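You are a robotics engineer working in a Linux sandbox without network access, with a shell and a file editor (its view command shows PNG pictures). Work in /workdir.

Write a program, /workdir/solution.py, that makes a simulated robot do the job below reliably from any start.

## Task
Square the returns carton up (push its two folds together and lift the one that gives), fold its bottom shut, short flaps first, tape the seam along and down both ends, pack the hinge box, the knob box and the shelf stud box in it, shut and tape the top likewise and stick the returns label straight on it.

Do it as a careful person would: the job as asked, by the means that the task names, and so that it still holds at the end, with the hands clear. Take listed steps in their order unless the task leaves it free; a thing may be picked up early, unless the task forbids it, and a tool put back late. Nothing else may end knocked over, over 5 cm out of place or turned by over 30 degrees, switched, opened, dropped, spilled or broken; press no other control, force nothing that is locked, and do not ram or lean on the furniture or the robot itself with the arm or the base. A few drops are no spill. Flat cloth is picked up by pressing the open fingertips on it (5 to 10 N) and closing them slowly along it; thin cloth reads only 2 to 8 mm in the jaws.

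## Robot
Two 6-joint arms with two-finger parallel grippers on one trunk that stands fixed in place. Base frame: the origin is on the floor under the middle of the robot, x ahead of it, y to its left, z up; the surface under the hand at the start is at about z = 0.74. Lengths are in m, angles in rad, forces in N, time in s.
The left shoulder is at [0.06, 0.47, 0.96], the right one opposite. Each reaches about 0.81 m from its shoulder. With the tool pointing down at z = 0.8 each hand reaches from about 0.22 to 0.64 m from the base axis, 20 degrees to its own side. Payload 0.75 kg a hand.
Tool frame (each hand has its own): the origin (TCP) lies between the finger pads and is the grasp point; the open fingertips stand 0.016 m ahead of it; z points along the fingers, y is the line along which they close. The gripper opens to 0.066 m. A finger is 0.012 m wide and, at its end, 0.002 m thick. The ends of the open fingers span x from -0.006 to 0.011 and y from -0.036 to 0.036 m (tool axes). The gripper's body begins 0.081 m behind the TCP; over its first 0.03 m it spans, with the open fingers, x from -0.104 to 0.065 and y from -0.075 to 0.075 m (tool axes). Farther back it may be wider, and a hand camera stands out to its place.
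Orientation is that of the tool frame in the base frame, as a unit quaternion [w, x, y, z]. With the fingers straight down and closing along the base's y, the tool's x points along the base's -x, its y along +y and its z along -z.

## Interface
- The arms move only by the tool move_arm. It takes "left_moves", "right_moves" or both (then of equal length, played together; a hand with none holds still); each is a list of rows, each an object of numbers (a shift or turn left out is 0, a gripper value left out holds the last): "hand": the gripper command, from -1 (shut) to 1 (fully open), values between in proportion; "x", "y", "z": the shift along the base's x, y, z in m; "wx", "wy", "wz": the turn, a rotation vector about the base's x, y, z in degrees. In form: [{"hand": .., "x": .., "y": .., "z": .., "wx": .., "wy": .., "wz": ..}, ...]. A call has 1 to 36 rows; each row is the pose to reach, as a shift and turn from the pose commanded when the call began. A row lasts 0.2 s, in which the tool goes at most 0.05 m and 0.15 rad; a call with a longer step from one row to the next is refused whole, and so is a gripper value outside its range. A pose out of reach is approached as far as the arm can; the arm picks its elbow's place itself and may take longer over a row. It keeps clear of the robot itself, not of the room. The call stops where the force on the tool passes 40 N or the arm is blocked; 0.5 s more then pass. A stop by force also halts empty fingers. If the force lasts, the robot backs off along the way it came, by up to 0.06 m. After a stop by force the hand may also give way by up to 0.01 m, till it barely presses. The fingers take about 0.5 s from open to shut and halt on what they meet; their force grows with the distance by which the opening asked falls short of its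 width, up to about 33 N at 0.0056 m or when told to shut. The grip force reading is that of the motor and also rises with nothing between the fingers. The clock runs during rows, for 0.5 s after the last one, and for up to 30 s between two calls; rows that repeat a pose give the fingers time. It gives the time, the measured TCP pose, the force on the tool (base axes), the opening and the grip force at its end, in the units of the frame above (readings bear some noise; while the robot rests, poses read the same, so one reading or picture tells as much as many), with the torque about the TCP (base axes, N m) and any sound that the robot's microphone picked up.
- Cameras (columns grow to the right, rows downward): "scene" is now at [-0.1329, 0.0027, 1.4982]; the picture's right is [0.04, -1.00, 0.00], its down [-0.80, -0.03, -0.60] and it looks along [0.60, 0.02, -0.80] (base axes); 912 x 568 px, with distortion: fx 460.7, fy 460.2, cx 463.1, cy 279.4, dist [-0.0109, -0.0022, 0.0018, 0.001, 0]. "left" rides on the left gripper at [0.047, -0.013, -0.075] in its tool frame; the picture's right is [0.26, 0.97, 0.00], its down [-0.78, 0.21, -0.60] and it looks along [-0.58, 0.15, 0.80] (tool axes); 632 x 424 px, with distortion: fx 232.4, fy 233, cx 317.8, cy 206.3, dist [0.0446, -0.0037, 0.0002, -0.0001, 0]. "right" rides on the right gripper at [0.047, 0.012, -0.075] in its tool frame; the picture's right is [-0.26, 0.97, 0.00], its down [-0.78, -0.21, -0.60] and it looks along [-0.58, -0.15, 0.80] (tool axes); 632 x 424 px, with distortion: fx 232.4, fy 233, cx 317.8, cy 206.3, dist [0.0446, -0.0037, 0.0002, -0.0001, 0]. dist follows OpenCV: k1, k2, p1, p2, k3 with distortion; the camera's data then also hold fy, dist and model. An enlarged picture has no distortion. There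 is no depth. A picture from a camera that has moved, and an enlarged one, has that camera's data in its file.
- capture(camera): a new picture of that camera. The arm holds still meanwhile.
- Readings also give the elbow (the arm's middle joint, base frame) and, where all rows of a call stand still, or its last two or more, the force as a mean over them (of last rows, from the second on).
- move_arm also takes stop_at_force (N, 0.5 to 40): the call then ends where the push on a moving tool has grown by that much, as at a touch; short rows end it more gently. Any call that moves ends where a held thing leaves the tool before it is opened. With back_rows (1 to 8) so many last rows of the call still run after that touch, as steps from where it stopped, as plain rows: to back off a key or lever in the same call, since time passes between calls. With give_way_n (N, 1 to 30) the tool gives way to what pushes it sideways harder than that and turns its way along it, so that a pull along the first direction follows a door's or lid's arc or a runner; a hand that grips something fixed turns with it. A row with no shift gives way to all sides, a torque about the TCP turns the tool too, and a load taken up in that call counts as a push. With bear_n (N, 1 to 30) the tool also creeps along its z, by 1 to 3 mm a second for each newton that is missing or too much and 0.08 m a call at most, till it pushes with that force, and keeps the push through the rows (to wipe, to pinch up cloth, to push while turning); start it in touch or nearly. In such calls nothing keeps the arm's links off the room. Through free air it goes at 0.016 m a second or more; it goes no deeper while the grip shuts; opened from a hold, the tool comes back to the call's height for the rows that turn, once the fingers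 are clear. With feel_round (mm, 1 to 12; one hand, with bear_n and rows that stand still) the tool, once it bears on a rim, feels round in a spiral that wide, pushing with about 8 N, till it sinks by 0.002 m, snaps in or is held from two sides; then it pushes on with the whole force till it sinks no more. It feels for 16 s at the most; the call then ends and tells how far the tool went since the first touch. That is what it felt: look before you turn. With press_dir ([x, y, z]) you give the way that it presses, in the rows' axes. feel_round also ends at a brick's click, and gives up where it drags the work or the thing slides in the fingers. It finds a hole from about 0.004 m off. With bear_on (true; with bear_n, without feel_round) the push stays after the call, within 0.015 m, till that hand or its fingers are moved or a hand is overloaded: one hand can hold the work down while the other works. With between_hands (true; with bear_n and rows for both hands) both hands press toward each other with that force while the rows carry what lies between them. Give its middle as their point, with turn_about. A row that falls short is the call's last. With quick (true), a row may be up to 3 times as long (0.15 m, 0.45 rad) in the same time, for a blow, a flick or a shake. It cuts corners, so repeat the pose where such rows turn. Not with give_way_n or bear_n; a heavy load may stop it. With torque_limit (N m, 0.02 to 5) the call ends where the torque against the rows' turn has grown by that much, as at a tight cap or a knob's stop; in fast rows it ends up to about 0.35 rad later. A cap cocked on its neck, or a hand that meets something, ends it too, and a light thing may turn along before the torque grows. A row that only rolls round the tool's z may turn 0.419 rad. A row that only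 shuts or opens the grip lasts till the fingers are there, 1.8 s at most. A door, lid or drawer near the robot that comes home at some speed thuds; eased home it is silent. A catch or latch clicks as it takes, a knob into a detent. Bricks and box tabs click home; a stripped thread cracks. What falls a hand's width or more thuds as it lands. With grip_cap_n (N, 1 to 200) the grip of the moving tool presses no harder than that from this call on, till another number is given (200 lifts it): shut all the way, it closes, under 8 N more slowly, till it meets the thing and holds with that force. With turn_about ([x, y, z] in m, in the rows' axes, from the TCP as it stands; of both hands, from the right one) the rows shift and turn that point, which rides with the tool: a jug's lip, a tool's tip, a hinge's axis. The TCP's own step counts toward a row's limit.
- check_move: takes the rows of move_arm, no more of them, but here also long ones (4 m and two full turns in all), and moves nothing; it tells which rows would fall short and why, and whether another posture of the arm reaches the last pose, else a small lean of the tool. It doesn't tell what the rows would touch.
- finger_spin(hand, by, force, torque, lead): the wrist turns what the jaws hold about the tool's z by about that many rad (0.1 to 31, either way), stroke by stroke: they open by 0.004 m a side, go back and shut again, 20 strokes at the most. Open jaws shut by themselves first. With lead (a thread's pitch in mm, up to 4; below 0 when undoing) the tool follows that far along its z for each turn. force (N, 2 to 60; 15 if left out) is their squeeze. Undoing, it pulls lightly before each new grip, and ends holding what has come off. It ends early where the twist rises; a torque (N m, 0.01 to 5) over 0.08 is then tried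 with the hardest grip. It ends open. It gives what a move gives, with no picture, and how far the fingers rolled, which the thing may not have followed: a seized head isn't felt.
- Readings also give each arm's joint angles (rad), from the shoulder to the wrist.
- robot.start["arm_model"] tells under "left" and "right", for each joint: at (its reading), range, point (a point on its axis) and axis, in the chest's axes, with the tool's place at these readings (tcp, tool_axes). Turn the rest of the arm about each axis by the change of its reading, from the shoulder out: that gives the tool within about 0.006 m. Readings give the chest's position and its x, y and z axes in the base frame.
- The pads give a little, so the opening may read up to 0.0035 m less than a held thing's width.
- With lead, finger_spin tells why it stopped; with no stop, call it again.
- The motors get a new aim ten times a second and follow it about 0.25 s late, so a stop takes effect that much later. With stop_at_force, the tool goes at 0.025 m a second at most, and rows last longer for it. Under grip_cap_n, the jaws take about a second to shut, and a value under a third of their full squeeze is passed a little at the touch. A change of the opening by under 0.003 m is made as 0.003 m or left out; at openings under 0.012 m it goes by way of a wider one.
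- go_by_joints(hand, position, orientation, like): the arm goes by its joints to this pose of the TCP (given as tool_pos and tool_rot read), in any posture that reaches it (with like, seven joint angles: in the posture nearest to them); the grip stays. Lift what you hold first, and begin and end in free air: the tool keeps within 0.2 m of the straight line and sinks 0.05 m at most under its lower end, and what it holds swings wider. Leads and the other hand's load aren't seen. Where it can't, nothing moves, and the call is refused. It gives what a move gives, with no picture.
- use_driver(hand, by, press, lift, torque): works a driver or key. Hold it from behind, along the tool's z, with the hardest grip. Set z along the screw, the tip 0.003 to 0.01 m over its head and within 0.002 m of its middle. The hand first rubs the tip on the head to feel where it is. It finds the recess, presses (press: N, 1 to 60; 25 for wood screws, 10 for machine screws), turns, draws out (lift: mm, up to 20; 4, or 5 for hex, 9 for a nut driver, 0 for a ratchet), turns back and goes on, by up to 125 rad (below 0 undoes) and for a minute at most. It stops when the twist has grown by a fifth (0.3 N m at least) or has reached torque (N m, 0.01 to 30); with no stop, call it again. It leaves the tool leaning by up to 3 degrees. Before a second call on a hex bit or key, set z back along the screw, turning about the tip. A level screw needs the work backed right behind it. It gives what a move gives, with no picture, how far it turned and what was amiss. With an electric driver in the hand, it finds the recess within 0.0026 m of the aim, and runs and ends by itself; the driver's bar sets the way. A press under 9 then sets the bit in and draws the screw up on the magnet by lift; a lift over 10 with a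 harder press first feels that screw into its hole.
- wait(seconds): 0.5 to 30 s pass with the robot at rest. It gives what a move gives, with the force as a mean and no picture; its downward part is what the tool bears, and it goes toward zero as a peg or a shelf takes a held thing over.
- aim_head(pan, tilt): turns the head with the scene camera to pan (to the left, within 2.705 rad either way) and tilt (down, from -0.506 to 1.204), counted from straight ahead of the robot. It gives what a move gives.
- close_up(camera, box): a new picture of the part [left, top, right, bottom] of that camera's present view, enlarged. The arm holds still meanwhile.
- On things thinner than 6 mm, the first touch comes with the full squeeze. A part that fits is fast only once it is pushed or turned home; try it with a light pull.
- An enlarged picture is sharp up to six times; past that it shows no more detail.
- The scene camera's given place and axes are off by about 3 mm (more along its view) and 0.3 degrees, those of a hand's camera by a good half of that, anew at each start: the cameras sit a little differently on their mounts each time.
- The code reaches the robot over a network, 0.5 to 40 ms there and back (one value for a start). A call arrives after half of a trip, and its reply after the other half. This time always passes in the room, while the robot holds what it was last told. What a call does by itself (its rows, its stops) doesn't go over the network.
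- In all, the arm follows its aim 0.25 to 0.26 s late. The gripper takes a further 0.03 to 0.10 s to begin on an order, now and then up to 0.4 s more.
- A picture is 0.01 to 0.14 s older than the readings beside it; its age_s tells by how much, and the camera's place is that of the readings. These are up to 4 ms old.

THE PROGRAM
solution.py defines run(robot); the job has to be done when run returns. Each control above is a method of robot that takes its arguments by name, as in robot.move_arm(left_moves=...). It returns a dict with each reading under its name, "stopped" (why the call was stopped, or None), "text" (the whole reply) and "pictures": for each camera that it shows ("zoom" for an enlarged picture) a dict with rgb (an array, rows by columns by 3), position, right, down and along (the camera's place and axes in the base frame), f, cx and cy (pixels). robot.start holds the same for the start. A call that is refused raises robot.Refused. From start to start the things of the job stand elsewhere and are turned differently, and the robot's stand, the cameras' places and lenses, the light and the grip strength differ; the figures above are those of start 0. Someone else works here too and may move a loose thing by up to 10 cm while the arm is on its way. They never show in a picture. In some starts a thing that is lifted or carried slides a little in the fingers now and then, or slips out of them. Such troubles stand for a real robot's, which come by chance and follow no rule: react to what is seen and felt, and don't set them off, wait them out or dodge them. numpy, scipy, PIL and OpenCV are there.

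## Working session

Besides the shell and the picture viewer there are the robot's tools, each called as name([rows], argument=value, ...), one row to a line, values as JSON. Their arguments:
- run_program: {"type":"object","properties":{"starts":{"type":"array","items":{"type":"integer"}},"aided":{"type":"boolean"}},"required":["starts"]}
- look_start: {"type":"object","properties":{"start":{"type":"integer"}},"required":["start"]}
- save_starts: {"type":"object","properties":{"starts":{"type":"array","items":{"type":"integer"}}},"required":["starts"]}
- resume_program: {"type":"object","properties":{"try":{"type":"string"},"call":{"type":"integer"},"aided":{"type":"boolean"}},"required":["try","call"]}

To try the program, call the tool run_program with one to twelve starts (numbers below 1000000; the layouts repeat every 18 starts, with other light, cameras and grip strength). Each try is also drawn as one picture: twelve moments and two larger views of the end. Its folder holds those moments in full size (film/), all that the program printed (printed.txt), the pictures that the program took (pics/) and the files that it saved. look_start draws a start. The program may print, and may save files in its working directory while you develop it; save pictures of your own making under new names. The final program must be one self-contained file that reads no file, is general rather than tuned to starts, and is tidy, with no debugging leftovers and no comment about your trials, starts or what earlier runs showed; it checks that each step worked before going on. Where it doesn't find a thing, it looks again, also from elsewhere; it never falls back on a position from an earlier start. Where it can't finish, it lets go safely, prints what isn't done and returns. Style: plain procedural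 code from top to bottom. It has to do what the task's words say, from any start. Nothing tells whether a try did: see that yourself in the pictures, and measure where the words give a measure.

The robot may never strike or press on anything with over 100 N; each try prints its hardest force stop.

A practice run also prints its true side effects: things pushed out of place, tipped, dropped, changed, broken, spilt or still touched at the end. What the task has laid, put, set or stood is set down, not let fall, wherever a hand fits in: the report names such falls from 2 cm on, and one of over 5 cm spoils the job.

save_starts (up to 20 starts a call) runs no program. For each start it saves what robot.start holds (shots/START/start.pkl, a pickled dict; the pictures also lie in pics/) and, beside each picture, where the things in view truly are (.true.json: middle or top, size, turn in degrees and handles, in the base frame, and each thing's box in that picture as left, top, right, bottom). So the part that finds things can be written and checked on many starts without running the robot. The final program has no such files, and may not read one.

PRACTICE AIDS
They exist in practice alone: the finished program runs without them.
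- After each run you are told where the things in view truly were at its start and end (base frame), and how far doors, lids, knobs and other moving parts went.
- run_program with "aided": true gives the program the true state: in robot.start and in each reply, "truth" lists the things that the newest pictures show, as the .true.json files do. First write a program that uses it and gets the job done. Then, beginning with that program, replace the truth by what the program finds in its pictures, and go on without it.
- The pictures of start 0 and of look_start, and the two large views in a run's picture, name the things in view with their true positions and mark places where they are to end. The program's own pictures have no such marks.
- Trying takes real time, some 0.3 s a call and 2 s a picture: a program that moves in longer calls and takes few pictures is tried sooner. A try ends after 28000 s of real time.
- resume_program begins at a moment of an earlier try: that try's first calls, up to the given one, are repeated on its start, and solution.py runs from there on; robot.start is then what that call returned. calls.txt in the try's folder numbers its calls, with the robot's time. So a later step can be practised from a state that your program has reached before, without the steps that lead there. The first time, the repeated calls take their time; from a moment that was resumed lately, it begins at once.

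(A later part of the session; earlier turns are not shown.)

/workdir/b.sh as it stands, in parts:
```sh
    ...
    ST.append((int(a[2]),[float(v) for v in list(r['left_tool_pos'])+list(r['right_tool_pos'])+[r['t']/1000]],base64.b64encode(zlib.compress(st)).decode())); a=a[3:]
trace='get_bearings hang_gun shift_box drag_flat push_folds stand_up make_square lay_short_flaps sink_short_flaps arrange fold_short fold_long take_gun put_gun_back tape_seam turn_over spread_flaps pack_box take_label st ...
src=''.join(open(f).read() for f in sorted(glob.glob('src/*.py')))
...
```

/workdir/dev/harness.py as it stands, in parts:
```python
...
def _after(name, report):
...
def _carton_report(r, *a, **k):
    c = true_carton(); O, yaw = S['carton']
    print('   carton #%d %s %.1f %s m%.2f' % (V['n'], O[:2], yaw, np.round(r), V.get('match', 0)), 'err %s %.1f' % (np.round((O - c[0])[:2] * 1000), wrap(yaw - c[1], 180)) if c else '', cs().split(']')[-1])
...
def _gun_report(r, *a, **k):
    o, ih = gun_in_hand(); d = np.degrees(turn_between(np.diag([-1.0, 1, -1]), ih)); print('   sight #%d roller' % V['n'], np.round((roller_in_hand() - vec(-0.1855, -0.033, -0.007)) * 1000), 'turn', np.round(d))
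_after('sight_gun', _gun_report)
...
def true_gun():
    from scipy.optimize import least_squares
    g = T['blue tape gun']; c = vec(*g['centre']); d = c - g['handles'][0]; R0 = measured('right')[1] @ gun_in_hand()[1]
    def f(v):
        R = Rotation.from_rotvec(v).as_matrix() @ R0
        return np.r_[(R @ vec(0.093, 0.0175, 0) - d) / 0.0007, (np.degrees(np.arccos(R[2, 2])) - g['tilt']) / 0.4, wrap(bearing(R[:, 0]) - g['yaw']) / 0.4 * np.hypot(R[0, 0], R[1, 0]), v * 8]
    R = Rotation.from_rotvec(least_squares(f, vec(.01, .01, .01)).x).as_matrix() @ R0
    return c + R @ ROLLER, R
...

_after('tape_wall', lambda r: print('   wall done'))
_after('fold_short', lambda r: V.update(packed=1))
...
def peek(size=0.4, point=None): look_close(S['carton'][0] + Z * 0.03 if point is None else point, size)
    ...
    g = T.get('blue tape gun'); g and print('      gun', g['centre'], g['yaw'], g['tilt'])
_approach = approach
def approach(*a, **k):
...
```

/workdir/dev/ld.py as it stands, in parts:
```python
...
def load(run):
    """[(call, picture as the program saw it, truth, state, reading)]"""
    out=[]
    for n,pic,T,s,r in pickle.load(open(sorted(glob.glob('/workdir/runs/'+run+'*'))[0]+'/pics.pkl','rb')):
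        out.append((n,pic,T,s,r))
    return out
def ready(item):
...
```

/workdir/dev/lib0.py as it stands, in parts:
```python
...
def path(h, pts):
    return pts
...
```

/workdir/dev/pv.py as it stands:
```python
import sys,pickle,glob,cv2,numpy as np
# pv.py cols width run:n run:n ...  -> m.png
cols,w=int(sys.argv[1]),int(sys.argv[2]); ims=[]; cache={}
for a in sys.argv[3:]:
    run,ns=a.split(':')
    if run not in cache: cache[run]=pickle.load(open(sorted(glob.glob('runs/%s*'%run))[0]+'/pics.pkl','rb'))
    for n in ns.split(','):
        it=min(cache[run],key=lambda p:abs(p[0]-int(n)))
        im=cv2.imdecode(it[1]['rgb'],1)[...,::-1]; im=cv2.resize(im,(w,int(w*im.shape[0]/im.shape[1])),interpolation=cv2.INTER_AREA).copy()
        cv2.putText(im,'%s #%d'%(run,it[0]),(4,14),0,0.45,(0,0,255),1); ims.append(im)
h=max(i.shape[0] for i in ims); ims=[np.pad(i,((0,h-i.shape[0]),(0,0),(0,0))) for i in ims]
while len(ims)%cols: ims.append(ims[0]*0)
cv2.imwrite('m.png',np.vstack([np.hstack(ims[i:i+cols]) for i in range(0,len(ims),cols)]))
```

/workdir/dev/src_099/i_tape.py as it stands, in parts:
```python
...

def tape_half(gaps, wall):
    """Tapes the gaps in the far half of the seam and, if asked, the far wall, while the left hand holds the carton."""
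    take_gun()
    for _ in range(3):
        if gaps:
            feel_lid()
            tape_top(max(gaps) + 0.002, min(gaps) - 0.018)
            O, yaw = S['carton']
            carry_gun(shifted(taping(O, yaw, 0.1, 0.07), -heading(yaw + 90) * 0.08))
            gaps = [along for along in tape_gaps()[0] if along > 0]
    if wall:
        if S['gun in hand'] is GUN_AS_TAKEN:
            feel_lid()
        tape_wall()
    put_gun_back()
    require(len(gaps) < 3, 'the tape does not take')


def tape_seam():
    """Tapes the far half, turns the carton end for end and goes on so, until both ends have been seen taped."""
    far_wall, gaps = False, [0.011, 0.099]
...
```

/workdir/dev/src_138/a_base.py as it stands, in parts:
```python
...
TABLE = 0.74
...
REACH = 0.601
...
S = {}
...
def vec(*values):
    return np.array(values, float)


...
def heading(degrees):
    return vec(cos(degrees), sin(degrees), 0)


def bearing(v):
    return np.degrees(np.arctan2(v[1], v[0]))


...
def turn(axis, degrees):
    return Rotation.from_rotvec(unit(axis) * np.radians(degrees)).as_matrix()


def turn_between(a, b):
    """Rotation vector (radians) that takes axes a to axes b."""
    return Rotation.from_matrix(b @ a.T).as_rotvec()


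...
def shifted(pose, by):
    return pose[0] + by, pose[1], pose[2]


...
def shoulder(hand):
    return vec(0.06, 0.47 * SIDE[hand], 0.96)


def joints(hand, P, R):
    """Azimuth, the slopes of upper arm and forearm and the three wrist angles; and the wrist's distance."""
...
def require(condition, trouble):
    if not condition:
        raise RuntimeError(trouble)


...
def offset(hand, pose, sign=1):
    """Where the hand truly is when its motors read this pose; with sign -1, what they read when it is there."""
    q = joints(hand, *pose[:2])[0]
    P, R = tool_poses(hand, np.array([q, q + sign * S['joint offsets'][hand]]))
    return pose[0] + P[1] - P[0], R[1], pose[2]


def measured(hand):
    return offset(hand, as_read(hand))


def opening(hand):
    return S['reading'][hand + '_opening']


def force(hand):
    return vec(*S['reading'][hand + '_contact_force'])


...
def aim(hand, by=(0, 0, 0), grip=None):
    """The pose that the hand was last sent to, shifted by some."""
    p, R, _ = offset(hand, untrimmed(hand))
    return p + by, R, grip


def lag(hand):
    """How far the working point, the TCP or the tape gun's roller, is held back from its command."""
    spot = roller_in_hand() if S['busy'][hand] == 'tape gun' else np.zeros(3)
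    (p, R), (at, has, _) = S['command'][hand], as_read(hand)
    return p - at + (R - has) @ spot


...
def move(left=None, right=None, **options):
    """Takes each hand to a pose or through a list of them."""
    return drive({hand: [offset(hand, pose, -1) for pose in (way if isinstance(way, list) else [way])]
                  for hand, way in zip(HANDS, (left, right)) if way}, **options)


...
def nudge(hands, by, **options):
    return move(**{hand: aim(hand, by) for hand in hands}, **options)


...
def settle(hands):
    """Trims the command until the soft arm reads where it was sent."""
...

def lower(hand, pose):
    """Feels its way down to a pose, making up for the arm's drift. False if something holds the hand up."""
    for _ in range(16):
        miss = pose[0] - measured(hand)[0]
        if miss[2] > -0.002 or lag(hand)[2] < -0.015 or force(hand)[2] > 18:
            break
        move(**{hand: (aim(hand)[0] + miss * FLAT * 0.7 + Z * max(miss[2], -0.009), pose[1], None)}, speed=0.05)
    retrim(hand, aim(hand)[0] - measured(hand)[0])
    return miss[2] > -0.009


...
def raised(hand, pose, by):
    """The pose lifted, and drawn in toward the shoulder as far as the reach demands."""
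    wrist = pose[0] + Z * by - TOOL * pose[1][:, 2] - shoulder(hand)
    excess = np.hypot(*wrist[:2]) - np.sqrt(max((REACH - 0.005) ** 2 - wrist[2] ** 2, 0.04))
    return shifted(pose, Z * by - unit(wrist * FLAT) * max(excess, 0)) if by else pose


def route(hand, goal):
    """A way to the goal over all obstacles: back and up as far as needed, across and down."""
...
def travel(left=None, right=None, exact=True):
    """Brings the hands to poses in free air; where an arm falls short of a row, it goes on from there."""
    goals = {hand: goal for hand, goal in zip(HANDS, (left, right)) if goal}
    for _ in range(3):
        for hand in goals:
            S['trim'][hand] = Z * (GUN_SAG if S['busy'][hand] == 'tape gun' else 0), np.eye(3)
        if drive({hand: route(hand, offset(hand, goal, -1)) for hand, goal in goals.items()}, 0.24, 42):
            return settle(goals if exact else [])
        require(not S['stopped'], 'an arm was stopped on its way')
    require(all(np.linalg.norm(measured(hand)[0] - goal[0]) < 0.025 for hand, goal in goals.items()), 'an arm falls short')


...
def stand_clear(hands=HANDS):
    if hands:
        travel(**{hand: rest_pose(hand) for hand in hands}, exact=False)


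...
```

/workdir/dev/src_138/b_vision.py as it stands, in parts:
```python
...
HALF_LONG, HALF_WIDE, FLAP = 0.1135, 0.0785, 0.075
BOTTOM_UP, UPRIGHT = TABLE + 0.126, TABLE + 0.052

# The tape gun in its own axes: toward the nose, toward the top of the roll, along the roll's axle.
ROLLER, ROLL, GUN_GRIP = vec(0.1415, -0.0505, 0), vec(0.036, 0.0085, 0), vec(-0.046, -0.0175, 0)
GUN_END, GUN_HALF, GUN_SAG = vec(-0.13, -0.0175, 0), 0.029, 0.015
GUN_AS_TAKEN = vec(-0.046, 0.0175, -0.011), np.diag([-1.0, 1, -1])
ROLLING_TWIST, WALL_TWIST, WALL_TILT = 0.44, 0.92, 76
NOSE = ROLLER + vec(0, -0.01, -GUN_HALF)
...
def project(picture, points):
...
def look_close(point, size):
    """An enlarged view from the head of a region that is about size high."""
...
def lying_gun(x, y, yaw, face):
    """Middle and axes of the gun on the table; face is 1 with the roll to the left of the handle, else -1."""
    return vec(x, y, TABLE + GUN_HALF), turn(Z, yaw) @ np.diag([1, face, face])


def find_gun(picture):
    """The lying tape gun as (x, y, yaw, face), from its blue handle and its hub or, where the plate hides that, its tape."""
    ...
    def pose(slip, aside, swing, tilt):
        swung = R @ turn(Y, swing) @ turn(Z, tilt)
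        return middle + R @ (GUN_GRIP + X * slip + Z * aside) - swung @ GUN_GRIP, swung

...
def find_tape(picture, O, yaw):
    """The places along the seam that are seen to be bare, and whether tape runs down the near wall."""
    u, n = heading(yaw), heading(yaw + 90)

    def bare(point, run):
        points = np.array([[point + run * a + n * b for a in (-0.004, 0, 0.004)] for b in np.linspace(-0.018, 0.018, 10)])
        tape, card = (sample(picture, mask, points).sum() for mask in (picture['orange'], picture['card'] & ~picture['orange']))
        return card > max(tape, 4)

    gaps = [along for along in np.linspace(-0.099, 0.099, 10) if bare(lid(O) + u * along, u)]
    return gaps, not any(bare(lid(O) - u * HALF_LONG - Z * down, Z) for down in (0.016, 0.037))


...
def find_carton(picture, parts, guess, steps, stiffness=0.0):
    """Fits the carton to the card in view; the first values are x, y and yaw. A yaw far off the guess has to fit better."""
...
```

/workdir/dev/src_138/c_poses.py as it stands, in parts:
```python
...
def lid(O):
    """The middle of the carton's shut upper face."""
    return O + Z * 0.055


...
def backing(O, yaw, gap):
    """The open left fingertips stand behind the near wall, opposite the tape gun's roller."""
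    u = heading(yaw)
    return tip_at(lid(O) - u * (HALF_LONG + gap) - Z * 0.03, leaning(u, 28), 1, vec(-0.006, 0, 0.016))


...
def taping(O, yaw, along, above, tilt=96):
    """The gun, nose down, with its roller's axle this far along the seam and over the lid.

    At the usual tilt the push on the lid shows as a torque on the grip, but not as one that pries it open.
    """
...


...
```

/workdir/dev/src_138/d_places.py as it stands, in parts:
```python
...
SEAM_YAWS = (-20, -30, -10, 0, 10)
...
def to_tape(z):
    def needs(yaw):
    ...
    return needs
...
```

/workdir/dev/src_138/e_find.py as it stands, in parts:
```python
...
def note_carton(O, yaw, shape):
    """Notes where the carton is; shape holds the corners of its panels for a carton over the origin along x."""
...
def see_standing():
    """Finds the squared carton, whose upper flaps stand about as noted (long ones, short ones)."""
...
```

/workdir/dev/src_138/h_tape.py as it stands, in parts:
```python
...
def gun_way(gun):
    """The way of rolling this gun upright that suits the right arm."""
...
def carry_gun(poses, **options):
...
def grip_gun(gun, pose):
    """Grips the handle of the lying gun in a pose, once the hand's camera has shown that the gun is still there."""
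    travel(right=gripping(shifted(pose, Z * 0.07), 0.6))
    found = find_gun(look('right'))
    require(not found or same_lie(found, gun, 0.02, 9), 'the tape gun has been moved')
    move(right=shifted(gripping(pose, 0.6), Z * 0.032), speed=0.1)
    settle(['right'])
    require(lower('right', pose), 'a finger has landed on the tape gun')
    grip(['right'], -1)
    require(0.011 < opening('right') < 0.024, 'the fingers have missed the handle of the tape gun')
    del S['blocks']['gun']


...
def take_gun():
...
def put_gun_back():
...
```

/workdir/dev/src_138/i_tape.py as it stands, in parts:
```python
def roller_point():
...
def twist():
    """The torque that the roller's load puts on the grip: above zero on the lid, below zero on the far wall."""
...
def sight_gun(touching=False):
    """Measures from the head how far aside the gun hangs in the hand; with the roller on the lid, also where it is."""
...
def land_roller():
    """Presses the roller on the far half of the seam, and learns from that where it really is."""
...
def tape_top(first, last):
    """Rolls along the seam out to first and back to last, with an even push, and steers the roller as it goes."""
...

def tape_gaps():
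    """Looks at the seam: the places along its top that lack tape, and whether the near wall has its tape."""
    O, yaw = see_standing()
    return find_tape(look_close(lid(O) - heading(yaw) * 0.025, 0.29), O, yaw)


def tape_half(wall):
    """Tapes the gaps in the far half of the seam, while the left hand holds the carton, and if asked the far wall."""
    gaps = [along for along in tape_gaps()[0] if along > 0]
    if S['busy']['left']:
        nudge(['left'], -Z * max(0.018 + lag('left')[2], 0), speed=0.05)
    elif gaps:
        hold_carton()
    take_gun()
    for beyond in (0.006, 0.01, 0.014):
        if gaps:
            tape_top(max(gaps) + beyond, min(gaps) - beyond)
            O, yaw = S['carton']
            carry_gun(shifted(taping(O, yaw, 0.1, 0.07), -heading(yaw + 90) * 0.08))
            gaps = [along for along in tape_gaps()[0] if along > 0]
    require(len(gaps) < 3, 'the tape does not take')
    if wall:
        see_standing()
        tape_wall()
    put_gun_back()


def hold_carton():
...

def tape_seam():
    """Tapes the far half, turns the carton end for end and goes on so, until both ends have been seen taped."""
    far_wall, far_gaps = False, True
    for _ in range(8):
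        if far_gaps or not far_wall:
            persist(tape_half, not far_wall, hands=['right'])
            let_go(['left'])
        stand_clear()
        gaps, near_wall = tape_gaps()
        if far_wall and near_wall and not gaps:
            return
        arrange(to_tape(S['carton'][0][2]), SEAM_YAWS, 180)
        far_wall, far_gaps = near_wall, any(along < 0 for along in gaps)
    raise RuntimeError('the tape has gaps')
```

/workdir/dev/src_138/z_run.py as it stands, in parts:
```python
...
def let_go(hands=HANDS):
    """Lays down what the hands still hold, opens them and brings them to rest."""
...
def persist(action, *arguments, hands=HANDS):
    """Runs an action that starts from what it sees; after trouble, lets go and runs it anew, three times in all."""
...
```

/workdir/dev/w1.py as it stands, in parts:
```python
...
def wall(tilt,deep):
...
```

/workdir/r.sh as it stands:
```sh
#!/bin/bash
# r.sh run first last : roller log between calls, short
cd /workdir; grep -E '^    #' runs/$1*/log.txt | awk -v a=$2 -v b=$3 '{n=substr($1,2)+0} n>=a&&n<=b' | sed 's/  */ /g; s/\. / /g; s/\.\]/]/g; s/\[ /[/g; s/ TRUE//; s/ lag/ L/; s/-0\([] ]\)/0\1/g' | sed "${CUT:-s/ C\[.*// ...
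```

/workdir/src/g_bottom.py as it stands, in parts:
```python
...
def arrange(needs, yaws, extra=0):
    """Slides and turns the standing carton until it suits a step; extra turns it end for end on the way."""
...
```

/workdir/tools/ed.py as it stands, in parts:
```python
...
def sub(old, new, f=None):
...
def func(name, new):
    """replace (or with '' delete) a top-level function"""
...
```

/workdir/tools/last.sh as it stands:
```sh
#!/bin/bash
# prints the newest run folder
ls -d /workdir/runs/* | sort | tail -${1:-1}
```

```bash
cd /workdir && grep -nE "tape #|MARK.*(take_gun)" runs/138_start13/log.txt | tr -s ' ' | cut -c1-40 | sed -n '10,24p' | paste -sd'|'; CUT='s/ C\[.*//' ./r.sh 138_start13 1074 1118
```

```text
294: tape #868 .......... near wall Fals|326: tape #1056 .##..####. near wall Fal|330:MARK 1070 take_gun t=1216 real=1913 |352: tape #1097 .##..##### near wall Fal|397: tape #1161 ........## near wall Fal|409: tape #1206 ##........ near wall Tru|414:MARK 1226 take_gun t=1374 real=2220 |444: tape #1261 #....##### near wall Tru|491: tape #1326 ##...##### near wall Tru|505: tape #1382 #####..### near wall Tru|510:MARK 1403 take_gun t=1554 real=2548 |531: tape #1426 #.######## near wall Tru|536: tape #1439 ########## near wall Tru
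 #1075 [69 0 41] L[-2 8 14] F[2 1 -3] M0.08 o21.7 [68 4 46] t96 sw1
 #1078 [68 0 28] L[1 8 13] F[-3 -1 -3] M0.11 o21.7 [68 4 33] t96 sw1
 #1079 [70 1 26] L[-1 7 9] F[0 -1 -2] M0.12 o21.7 [71 5 30] t96 sw1
 #1080 [71 3 24] L[-2 5 5] F[0 0 1] M0.22 o21.7 [69 7 30] t96 sw1
 #1081 [71 3 22] L[-2 4 3] F[0 2 0] M0.23 o21.7 [70 7 27] t96 sw1
 #1082 [71 3 17] L[-2 5 3] F[0 -1 1] M0.19 o21.7 [69 9 22] t96 sw2
 #1083 [71 3 12] L[-2 4 3] F[0 1 1] M0.21 o21.7 [72 8 16] t96 sw2
 #1084 [71 3 10] L[-2 4 1] F[1 0 3] M0.27 o21.7 [69 8 15] t96 sw2
 #1085 [70 4 9] L[-1 3 -2] F[1 0 3] M0.34 o21.7 [69 10 14] t96 sw2
 #1086 [71 5 7] L[-2 3 -2] F[1 1 4] M0.38 o21.7 [69 9 12] t96 sw2
 #1088 [74 8 9] L[7 -3 0] F[-6 -2 4] M0.61 o21.7 [68 8 10] t98 sw2
 #1089 [85 2 9] L[8 -1 2] F[-5 -2 3] M0.45 o21.7 [80 2 10] t98 sw2
 #1090 [96 1 9] L[9 -2 3] F[-6 -2 4] M0.57 o21.7 [92 1 10] t98 sw1
 #1091 [105 1 9] L[9 -2 5] F[-5 -2 3] M0.49 o21.7 [99 2 11] t99 sw1
 #1092 [101 -1 9] L[1 -1 6] F[6 3 4] M0.46 o21.7 [96 -1 10] t99 sw2
 #1093 [96 -4 9] L[-2 3 6] F[6 2 4] M0.40 o21.7 [91 -4 10] t99 sw2
 #1094 [92 -8 55] L[2 7 35] F[0 0 -6] M-0.02 o21.7 [88 -8 57] t99 sw-1
 #1095 [101 -78 58] L[-2 6 24] F[7 3 -4] M0.12 o21.7 [98 -78 60] t99 sw-1
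 #1103 [71 0 42] L[1 3 18] F[3 2 -4] M0.07 o21.7 [64 0 43] t97 sw0
 #1106 [69 -1 27] L[4 3 13] F[-2 -1 -2] M0.08 o21.7 [63 -1 28] t98 sw0
 #1107 [71 -1 25] L[1 3 10] F[0 1 -1] M0.08 o21.7 [65 1 26] t97 sw0
 #1108 [70 -1 19] L[2 4 10] F[0 1 -3] M0.09 o21.7 [63 -2 20] t98 sw0
 #1109 [71 -2 13] L[1 4 10] F[1 1 -2] M0.07 o21.7 [65 0 14] t97 sw0
 #1110 [71 -1 9] L[2 3 8] F[0 0 -2] M0.16 o21.7 [66 2 10] t97 sw0
 #1111 [71 0 9] L[1 2 2] F[1 0 1] M0.33 o21.7 [65 1 10] t98 sw1
 #1112 [71 2 9] L[1 1 0] F[0 -1 3] M0.41 o21.7 [65 2 10] t98 sw1
 #1114 [140 -3 32] L[8 5 21] F[-6 -3 -4] M0.24 o21.7 [137 -3 29] t79 sw-1
```

```bash
cd /workdir && awk '/#93[0-9]/{f=1} f' runs/138_start5/log.txt | tr -s ' ' | cut -c1-150 | head -60; sed -n '940,960p' runs/138_start5/calls.txt | cut -c1-170
```

```text
 #930 [104 2 -12] lag[-25 26 27] F[ 9 5 -5] M-0.76 o19.9 TRUE [126. 5. -17.] t72 sw1 C[-7. -4.] 1
 #931 [104 2 -15] lag[-25 25 25] F[10 5 -4] M-0.81 o19.9 TRUE [125. 6. -20.] t72 sw1 C[-7. -4.] 1
 #932 [103 2 -17] lag[-23 23 21] F[ 9 4 -4] M-0.75 o19.9 TRUE [124. 5. -22.] t72 sw1 C[-7. -4.] 1
 #933 [104 2 -18] lag[-23 22 18] F[ 8 2 -3] M-0.73 o19.9 TRUE [125. 5. -22.] t72 sw1 C[-7. -4.] 1
 #934 [103 1 -22] lag[-24 23 16] F[ 8 3 -4] M-0.78 o19.9 TRUE [124. 4. -26.] t72 sw1 C[-7. -4.] 1
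 #935 [103 2 -23] lag[-23 21 12] F[ 6 2 -4] M-0.71 o19.9 TRUE [126. 7. -27.] t72 sw2 C[-7. -4.] 1
 #936 [103 2 -25] lag[-24 21 10] F[ 7 2 -3] M-0.76 o19.9 TRUE [125. 6. -30.] t72 sw2 C[-7. -4.] 1
 #937 [104 2 -26] lag[-24 20 6] F[ 5 1 -2] M-0.71 o19.9 TRUE [126. 6. -31.] t71 sw2 C[-7. -4.] 1
 #938 [102 2 -31] lag[-23 20 6] F[ 3 -1 -3] M-0.83 o19.9 TRUE [126. 6. -36.] t71 sw2 C[-8. -4.] 1
 #939 [101 3 -33] lag[-21 17 2] F[6 1 0] M-0.68 o19.9 TRUE [126. 6. -37.] t71 sw2 C[-8. -4.] 1
 #940 [102 3 -35] lag[-23 17 0] F[6 1 0] M-0.66 o19.9 TRUE [126. 7. -39.] t71 sw3 C[-8. -4.] 1
 #941 [102 1 -39] lag[-25 18 -1] F[6 1 1] M-0.67 o19.9 TRUE [128. 9. -43.] t70 sw4 C[-8. -4.] 1
 #942 [103 0 -42] lag[-27 19 -3] F[6 0 1] M-0.78 o19.9 TRUE [128. 8. -46.] t70 sw4 C[-8. -4.] 1
 #943 [104 0 -49] lag[-28 19 -1] F[6 0 1] M-0.66 o19.9 TRUE [129. 7. -53.] t70 sw4 C[-8. -4.] 1
 #944 [80 1 77] lag[ 2 6 16] F[-7 -6 -6] M0.04 o19.6 TRUE [99. 15. 70.] t94 sw4 C[-8. -4.] 1
 wall done
 STOP #946 stopped in row 5 (right hand): the arm was blocked; the commanded pose is now the measured one
Trying again, because an arm was stopped on its way
 #951 [ 300 -479 -91] lag[ 14 -10 -4] F[4 1 0] M-0.05 o18.9 TRUE [ 305. -482. -82.] t2 sw45 C[-8. -4.] 1
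 gun [ 0.524 -0.549] 36 no truth 1
MARK 955 put_gun_back t=1139 real=1873 O[0.441 0.01 0.792] y171.0 t[-0. -0. 1.] th90.5 bb=90 bt=90 fb=90 ft=90 lb=90 lt=96 rt=90 
 carton #958 [0.443 0.015] -8.9 [] m0.93 err [3. 6.] 0.1 th90.5 bb=90 bt=90 fb=90 ft=90 lb=90 lt=96 rt=90 
 tape #959 ###..##### near wall True
 gun [ 0.524 -0.549] 36 no truth 1
 gun by hand [ 0.526 -0.55 ] 36 err [3. 6.] 0.5
Trying again, because a finger has landed on the tape gun
 carton #970 [0.443 0.015] -8.4 [] m0.93 err [2. 6.] 0.6 th90.5 bb=90 bt=90 fb=90 ft=90 lb=90 lt=96 rt=90 
 tape #971 ###..##### near wall True
 gun [ 0.524 -0.549] 36 no truth 1
 gun by hand [ 0.526 -0.551] 37 err [3. 5.] 0.5
Stopped, because a finger has landed on the tape gun. Not done: taping its top, labelling it.
940 1110.8 s move_arm
941 1111.6 s move_arm
942 1112.3 s move_arm
943 1113.0 s move_arm
944 1116.2 s move_arm
945 1117.6 s move_arm
946 1119.2 s move_arm
947 1121.2 s wait
948 1122.3 s move_arm
949 1126.5 s move_arm
950 1127.3 s move_arm
951 1133.8 s move_arm
952 1135.5 s move_arm
953 1136.6 s move_arm
954 1139.1 s move_arm
955 1139.1 s close_up
956 1140.4 s move_arm
957 1141.5 s move_arm
958 1141.5 s close_up
959 1141.7 s close_up
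960 1141.8 s close_up
```

```bash
cd /workdir && python3 - <<'P'
import pickle
P=pickle.load(open('runs/138_start5/pics.pkl','rb')); print([(p[0],p[1]['f']<300 and 'h' or '') for p in P if p[0]>900])
P
ls runs/138_start5/pics | grep png | sort -n | tail -22 | paste -sd' '; cat p.sh
```

```text
[(905, ''), (955, ''), (958, ''), (959, ''), (960, ''), (964, 'h'), (970, ''), (971, ''), (972, ''), (975, 'h')]
896_zoom.png 897_zoom.png 898_zoom.png 900_zoom.png 903_right.png 913_zoom.png 923_zoom.png 939_zoom.png 940_zoom.png 941_zoom.png 945_zoom.png 957_zoom.png 1008_zoom.png 1011_zoom.png 1012_zoom.png 1013_zoom.png 1017_right.png 1023_zoom.png 1024_zoom.png 1025_zoom.png 1028_right.png 1037_zoom.png
#!/bin/bash
# p.sh cols width [first last] [rundir] : montage of the program's pictures of the newest run
cd /workdir; d=${5:-$(tools/last.sh)}
f=$(ls $d/pics/*.png | grep -v '/000_' | grep -E "${PAT:-.}" | sed -n "${3:-1},${4:-99}p")
python3 tools/mont.py m.png $1 $2 $f
```

```bash
cd /workdir && python3 dev/pv.py 3 420 138_start5:905,955,964; grep -E "^   gun|calibration" runs/138_start5/log.txt | tr -s ' ' | head -12; cat > dev/rt1.py <<'P'
import sys
sys.path.insert(0,'dev')
from ld import *
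st=pickle.loads(pickle.load(open('runs/138_start5/states.pkl','rb'))[858]); S.update(st)
it=[i for i in load('138_start5') if i[0]==905][0]; S.update(it[3]); S['reading']=it[4]
print(S['gun in hand'], S['gun home'], S['carton'])
p=offset('right',taping(*S['carton'],0.08,0.08,95),-1); S['command']['right']=p[:2]; S['trim']['right']=(np.zeros(3),np.eye(3))
S['gun in hand']=GUN_AS_TAKEN; way=gun_way(S['gun home'])
for q in [p]+route('right',offset('right',way[-1],-1)): print(q[0],joints('right',q[0],q[1]))
P
python3 dev/rt1.py
```

```text
 gun [ 0.511 -0.562] 37 err [-9. 2.] -0.4 1
 calibration eye [-4. -1. -1.] [ 0.3 -0.2 -0.1] [-0.7 0.5 0.5 3.3 0.6 1.3] [-0.7 -0.2 -0.3 3.3 0.9 -0.9]
 gun [ 0.521 -0.556] 37 err [1. 8.] -0.3 1
 gun [ 0.521 -0.556] 37 no truth 1
 gun by hand [ 0.523 -0.559] 37 err [3. 5.] 0.4
 gun [ 0.512 -0.544] 39 err [0. 8.] 0.2 1
 gun [ 0.512 -0.544] 39 no truth 1
 gun by hand [ 0.515 -0.545] 40 err [3. 7.] 0.8
 gun [ 0.518 -0.549] 37 err [1. 8.] 0.4 1
 gun [ 0.518 -0.549] 37 no truth 1
 gun by hand [ 0.52 -0.551] 38 err [3. 6.] 1.0
 gun [ 0.524 -0.549] 36 no truth 1
(array([-0.046,  0.017, -0.006]), array([[-0.977,  0.   , -0.212],
       [ 0.   ,  1.   , -0.   ],
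       [ 0.212,  0.   , -0.977]])) (np.float64(0.5207338765737042), np.float64(-0.5564093838919135), np.float64(36.798052380062416), 1) (array([0.449, 0.012, 0.792]), np.float64(-9.661756120316978))
[0.58  0.01  1.098] (array([0.535, 1.083, 1.42 , 1.134, 0.952, 2.026]), np.float64(0.597319888735764))
[0.568 0.003 1.132] (array([0.535, 1.018, 1.363, 1.102, 0.978, 2.086]), np.float64(0.5968946286958561))
[ 0.555 -0.004  1.166] (array([0.535, 0.952, 1.306, 1.068, 1.005, 2.146]), np.float64(0.5964547359858198))
[ 0.541 -0.013  1.198] (array([0.535, 0.886, 1.248, 1.035, 1.032, 2.207]), np.float64(0.596))
[ 0.56  -0.048  1.181] (array([0.465, 0.857, 1.311, 1.07 , 1.068, 2.062]), np.float64(0.5903633975940835))
[ 0.575 -0.084  1.165] (array([0.392, 0.827, 1.375, 1.107, 1.104, 1.913]), np.float64(0.5833233548731802))
[ 0.586 -0.122  1.149] (array([0.318, 0.797, 1.441, 1.144, 1.141, 1.761]), np.float64(0.5747877923490972))
[ 0.594 -0.162  1.134] (array([0.242, 0.766, 1.508, 1.182, 1.179, 1.605]), np.float64(0.5646477323287507))
[ 0.597 -0.202  1.12 ] (array([0.164, 0.734, 1.577, 1.221, 1.218, 1.444]), np.float64(0.5527771371245207))
[ 0.596 -0.243  1.108] (array([0.083, 0.701, 1.649, 1.262, 1.259, 1.278]), np.float64(0.5390285161872659))
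[ 0.591 -0.284  1.097] (array([-0.001,  0.666,  1.723,  1.304,  1.301,  1.106]), np.float64(0.5232328474532303))
[ 0.581 -0.325  1.087] (array([-0.087,  0.631,  1.8  ,  1.347,  1.344,  0.928]), np.float64(0.5051952332141997))
[ 0.567 -0.365  1.078] (array([-0.178,  0.593,  1.881,  1.393,  1.389,  0.742]), np.float64(0.4846929173495208))
[ 0.549 -0.403  1.071] (array([-0.273,  0.555,  1.965,  1.44 ,  1.437,  0.547]), np.float64(0.4614733550452055))
[ 0.527 -0.439  1.065] (array([-0.371,  0.514,  2.052,  1.49 ,  1.486,  0.345]), np.float64(0.43550373056619057))
[ 0.504 -0.469  1.062] (array([-0.463,  0.477,  2.134,  1.536,  1.532,  0.156]), np.float64(0.4096234391466871))
[ 0.507 -0.47   1.028] (array([-0.463,  0.547,  2.226,  1.54 ,  1.53 ,  0.063]), np.float64(0.4046018520977072))
[ 0.507 -0.47   0.995] (array([-0.463,  0.618,  2.32 ,  1.544,  1.527, -0.03 ]), np.float64(0.3994809190521453))
[ 0.504 -0.469  0.962] (array([-0.463,  0.69 ,  2.415,  1.548,  1.524, -0.125]), np.float64(0.39425785594266394))
[ 0.504 -0.469  0.962] (array([-0.463,  0.69 ,  2.415,  1.548,  1.524, -0.125]), np.float64(0.3942578559426639))
```

View /workdir/m.png

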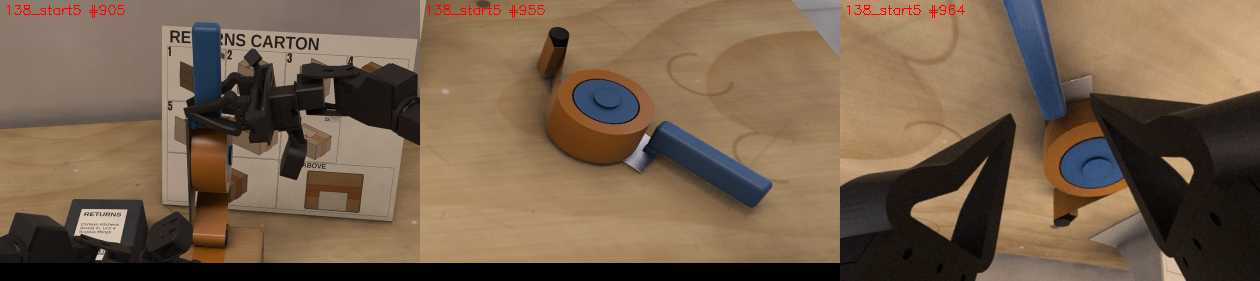

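```bash
cd /workdir && cat > dev/rt2.py <<'P'
import sys
sys.path.insert(0,'dev')
from ld import *
ims=[]
for run,n in (('138_start5',964),('138_start5',955)):
    I=load(run); it=[i for i in I if i[0]==n][0]; p=ready(it); g=find_gun(p); m,R=lying_gun(*g)
    for z in (0.742,0.748):
        a,b=np.meshgrid(np.arange(-0.09,0.01,0.0004),np.arange(0.03,-0.07,-0.0004)); P=m+a[...,None]*R[:,0]+b[...,None]*R[:,1]; P[...,2]=z
        px=project(p,P.reshape(-1,3)).reshape(a.shape+(2,)).astype('f4'); im=cv2.remap(p['rgb'],px[...,0],px[...,1],1)[...,::-1].copy()
        for k in range(0,250,25): im[:8,k]=255; im[k,:8]=255
        cv2.circle(im,(int((0.09-0.046)/0.0004),int(0.0475/0.0004)),3,(0,0,255)); ims.append(im)
cv2.imwrite('m.png',np.hstack(ims))
P
python3 dev/rt2.py
```

```text
(no output)
```

View /workdir/m.png

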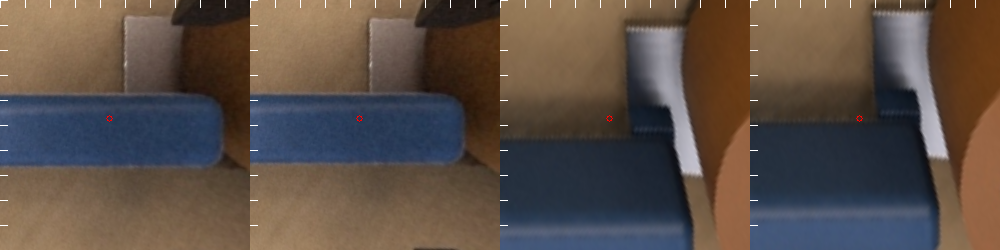

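```bash
cd /workdir && cp -r src dev/src_140 && PYTHONPATH=tools python3 - <<'P'
from ed import *
sub("vec(0.036, 0.0085, 0), vec(-0.046, -0.0175, 0)","vec(0.036, 0.0085, 0), vec(-0.054, -0.0175, 0)")
sub("GUN_AS_TAKEN = vec(-0.046, 0.0175, -0.011)","GUN_AS_TAKEN = vec(-0.054, 0.0175, -0.013)")
sub("0.44, 0.92, 76","0.44, 0.95, 76")
sub("def lower(hand, pose):","def lower(hand, pose, slack=0.009):")
sub("    return miss[2] > -0.009\n","    return miss[2] > -slack\n")
sub("require(lower('right', pose), 'a finger","require(lower('right', pose, 0.018), 'a finger")
sub("np.sqrt(max((REACH - 0.005) ** 2","np.sqrt(max((REACH - 0.005 - 0.15 * by) ** 2")
sub("""        require(not S['stopped'], 'an arm was stopped on its way')""","""        require(not any(word in str(S['stopped']) for word in ('force', 'something')), 'an arm has met something on its way')""")
func('approach','''def follow_carton():
    """Notes where the carton is now, unless the hands hide it. Gives how far it has shifted and turned."""
    (O, yaw), shape = S['carton'], S['carton shape']
    (x, y, now), match = find_carton(look_close(O + Z * 0.03, 0.46), lambda x, y, yaw: shape @ turn(Z, yaw).T + (x, y, 0),
                                     (O[0], O[1], yaw), (0.01, 0.01, 4))
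    if match > 0.82:
        note_carton(vec(x, y, O[2]), now, shape)
    return np.linalg.norm(S['carton'][0] - O), abs(S['carton'][1] - yaw)


def approach(left=None, right=None):
    """Brings the hands up to the carton as it was last seen, and makes sure that it has not been moved meanwhile."""
    travel(left, right)
    shift, turned = follow_carton()
    require(shift < 0.016 and turned < 8, 'the carton has been moved')
''')
func('tape_wall','''def press_wall(unloaded, load, down):
    """Presses the roller on the far wall until the twist has grown by load or the grip gives, and rolls it down.

    The arm gives most across its own length, so the push is aimed that way lest the roller drift aside.
    """
    O, yaw = S['carton']
    u, n, soft = heading(yaw), heading(yaw + 90), heading(bearing(roller_point() - shoulder('right')) + 90)
    push = -(soft * (soft @ u) + 0.2 * u) / ((soft @ u) ** 2 + 0.2)
    sinking, gripped = False, opening('right')
    for _ in range(40):
        miss, borne = lid(O) - Z * 0.006 - n * 0.002 - roller_point(), unloaded - twist()
        if opening('right') - gripped > (0.0028 if sinking else 0.0015) or miss @ u > -0.07:
            load = min(load, borne)
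        sinking = sinking or borne > load - 0.05
        if sinking and miss[2] > down:
            break
        step = push * np.clip(0.02 * (load - borne), -0.002, 0.005) if sinking or borne > 0.17 else -u * 0.005
        carry_gun(aim('right', step + n * 0.4 * (miss @ n) + Z * (-0.005 if sinking else 0.5 * miss[2])), speed=0.05)


def tape_wall():
    """Backs the carton with the left hand and tapes its far wall.

    The gun leans so that its weight adds to the push, which a weak grip alone could not bear. It may swing
    aside in the fingers as it meets the wall, so it is sighted again after a first light push.
    """
    O, yaw = S['carton']
    land_roller()
    carry_gun([taping(O, yaw, *spot) for spot in ((0.07, 0.045), (0.146, 0.04, WALL_TILT))], speed=0.1)
    if S['busy']['left']:
        nudge(['left'], Z * 0.05)
        S['busy']['left'] = None
    travel(left=backing(O, yaw, 0.02))
    move(backing(O, yaw, -0.002), taping(O, yaw, 0.146, -0.006, WALL_TILT), speed=0.08)
    settle(['right'])
    clear, unloaded = aim('right'), twist()
    press_wall(unloaded, 0.55, -1)
    follow_carton()
    sight_gun()
    n = heading(S['carton'][1] + 90)
    aside = (lid(S['carton'][0]) - roller_point()) @ n
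    if abs(aside) > 0.006:
        carry_gun([clear, shifted(clear, n * aside)], speed=0.08)
    press_wall(unloaded, WALL_TWIST, 0.038)
    S['trim']['right'] = Z * GUN_SAG, S['trim']['right'][1]
    carry_gun([taping(O, yaw, *spot) for spot in ((0.15, -0.04, WALL_TILT), (0.15, 0.05, WALL_TILT), (0.08, 0.08, 95))], speed=0.1)
    move(left=[backing(O, yaw, 0.015), shifted(backing(O, yaw, 0.015), Z * 0.06)], speed=0.1)
''')
func('tape_gaps','''def tape_gaps():
    """Looks at the seam: the places along its top that lack tape, and whether the near wall has its tape."""
    O, yaw = S['carton']
    return find_tape(look_close(lid(O) - heading(yaw) * 0.025, 0.29), O, yaw)
''')
func('tape_half','''def tape_half(gaps, wall):
    """Tapes gaps in the far half of the seam, while the left hand holds the carton, and if asked the far wall."""
    if S['busy']['left']:
        nudge(['left'], -Z * max(0.018 + lag('left')[2], 0), speed=0.05)
    elif gaps:
        hold_carton()
    take_gun()
    follow_carton()
    for beyond in (0.007, 0.013, 0.019):
        if gaps:
            tape_top(max(gaps) + beyond, min(gaps) - beyond / 2)
            O, yaw = S['carton']
            carry_gun(shifted(taping(O, yaw, 0.1, 0.07), -heading(yaw + 90) * 0.08))
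            follow_carton()
            gaps[:] = [along for along in tape_gaps()[0] if along > 0]
    require(len(gaps) < 3, 'the tape does not take')
    if wall:
        tape_wall()
    put_gun_back()
''')
func('tape_seam','''def tape_seam():
    """Tapes the far half, turns the carton end for end and goes on so, until both ends have been seen taped."""
    far_wall, far_gaps = False, list(SEAM_SPOTS[5:])
    for _ in range(11):
        if far_gaps or not far_wall:
            persist(tape_half, far_gaps, not far_wall, hands=['right'])
            let_go(['left'])
        stand_clear()
        see_standing()
        gaps, near_wall = tape_gaps()
        if far_wall and near_wall and not gaps:
            return
        arrange(to_tape(S['carton'][0][2]), SEAM_YAWS, 180)
        far_wall, far_gaps = near_wall, [-along for along in gaps if along < 0]
    raise RuntimeError('the tape has gaps')
''')
sub("for along in np.linspace(-0.099, 0.099, 10) if bare","for along in SEAM_SPOTS if bare")
sub("BOTTOM_UP, UPRIGHT = TABLE + 0.126, TABLE + 0.052\n","BOTTOM_UP, UPRIGHT = TABLE + 0.126, TABLE + 0.052\nSEAM_SPOTS = np.linspace(-0.099, 0.099, 10)\n")
P
sed -i 's/vec(-0.1855, -0.033, -0.007)/vec(-0.1955, -0.033, -0.013)/' dev/harness.py
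cat >> dev/harness.py <<'P'
_after('follow_carton', lambda r: _carton_report([]))
def ingun(tag=''):
    peek(0.3, measured('right')[0])
    if 'blue tape gun' not in T: return print('   ingun o%.1f' % (opening('right') * 1000))
    P, R = true_gun(); c = P - R @ ROLLER; p, H, _ = measured('right')
    print('   ingun o%.1f g%.0f' % (opening('right') * 1000, S['reading']['right_grip_force']), np.round((p - c) @ R * 1000), np.round(np.degrees(turn_between(GUN_AS_TAKEN[1], H.T @ R))))
_after('grip_gun', lambda r, gun, pose: print('   gripped o%.1f miss%s lag%.0f F%.0f' % (opening('right') * 1000, np.round((measured('right')[0] - pose[0]) @ pose[1] * 1000).astype(int), lag('right')[2] * 1000, force('right')[2])))
P
grep -h -o "stopped in row.*" runs/1[0-9][0-9]_*/log.txt | sed 's/row [0-9]* ([a-z ]*)//; s/at [0-9]* N/at N/' | sort | uniq -c | cut -c1-220
./b.sh 'get_bearings()
for i in range(3):
    persist(take_gun); travel(right=taping(vec(0.38,-0.1,0.9),-20,0.07,0.055)); ingun(); persist(put_gun_back)'
```

```text
      8 stopped in : the arm was blocked (hand on something outside); the commanded pose is now the measured one
      5 stopped in : the arm was blocked; the commanded pose is now the measured one
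     37 stopped in : the force on the tool passed its limit at N (the readings are from after the stop); the commanded pose is now the measured one
      8 stopped in : the held thing left the tool; the commanded pose is now the measured one
built
```

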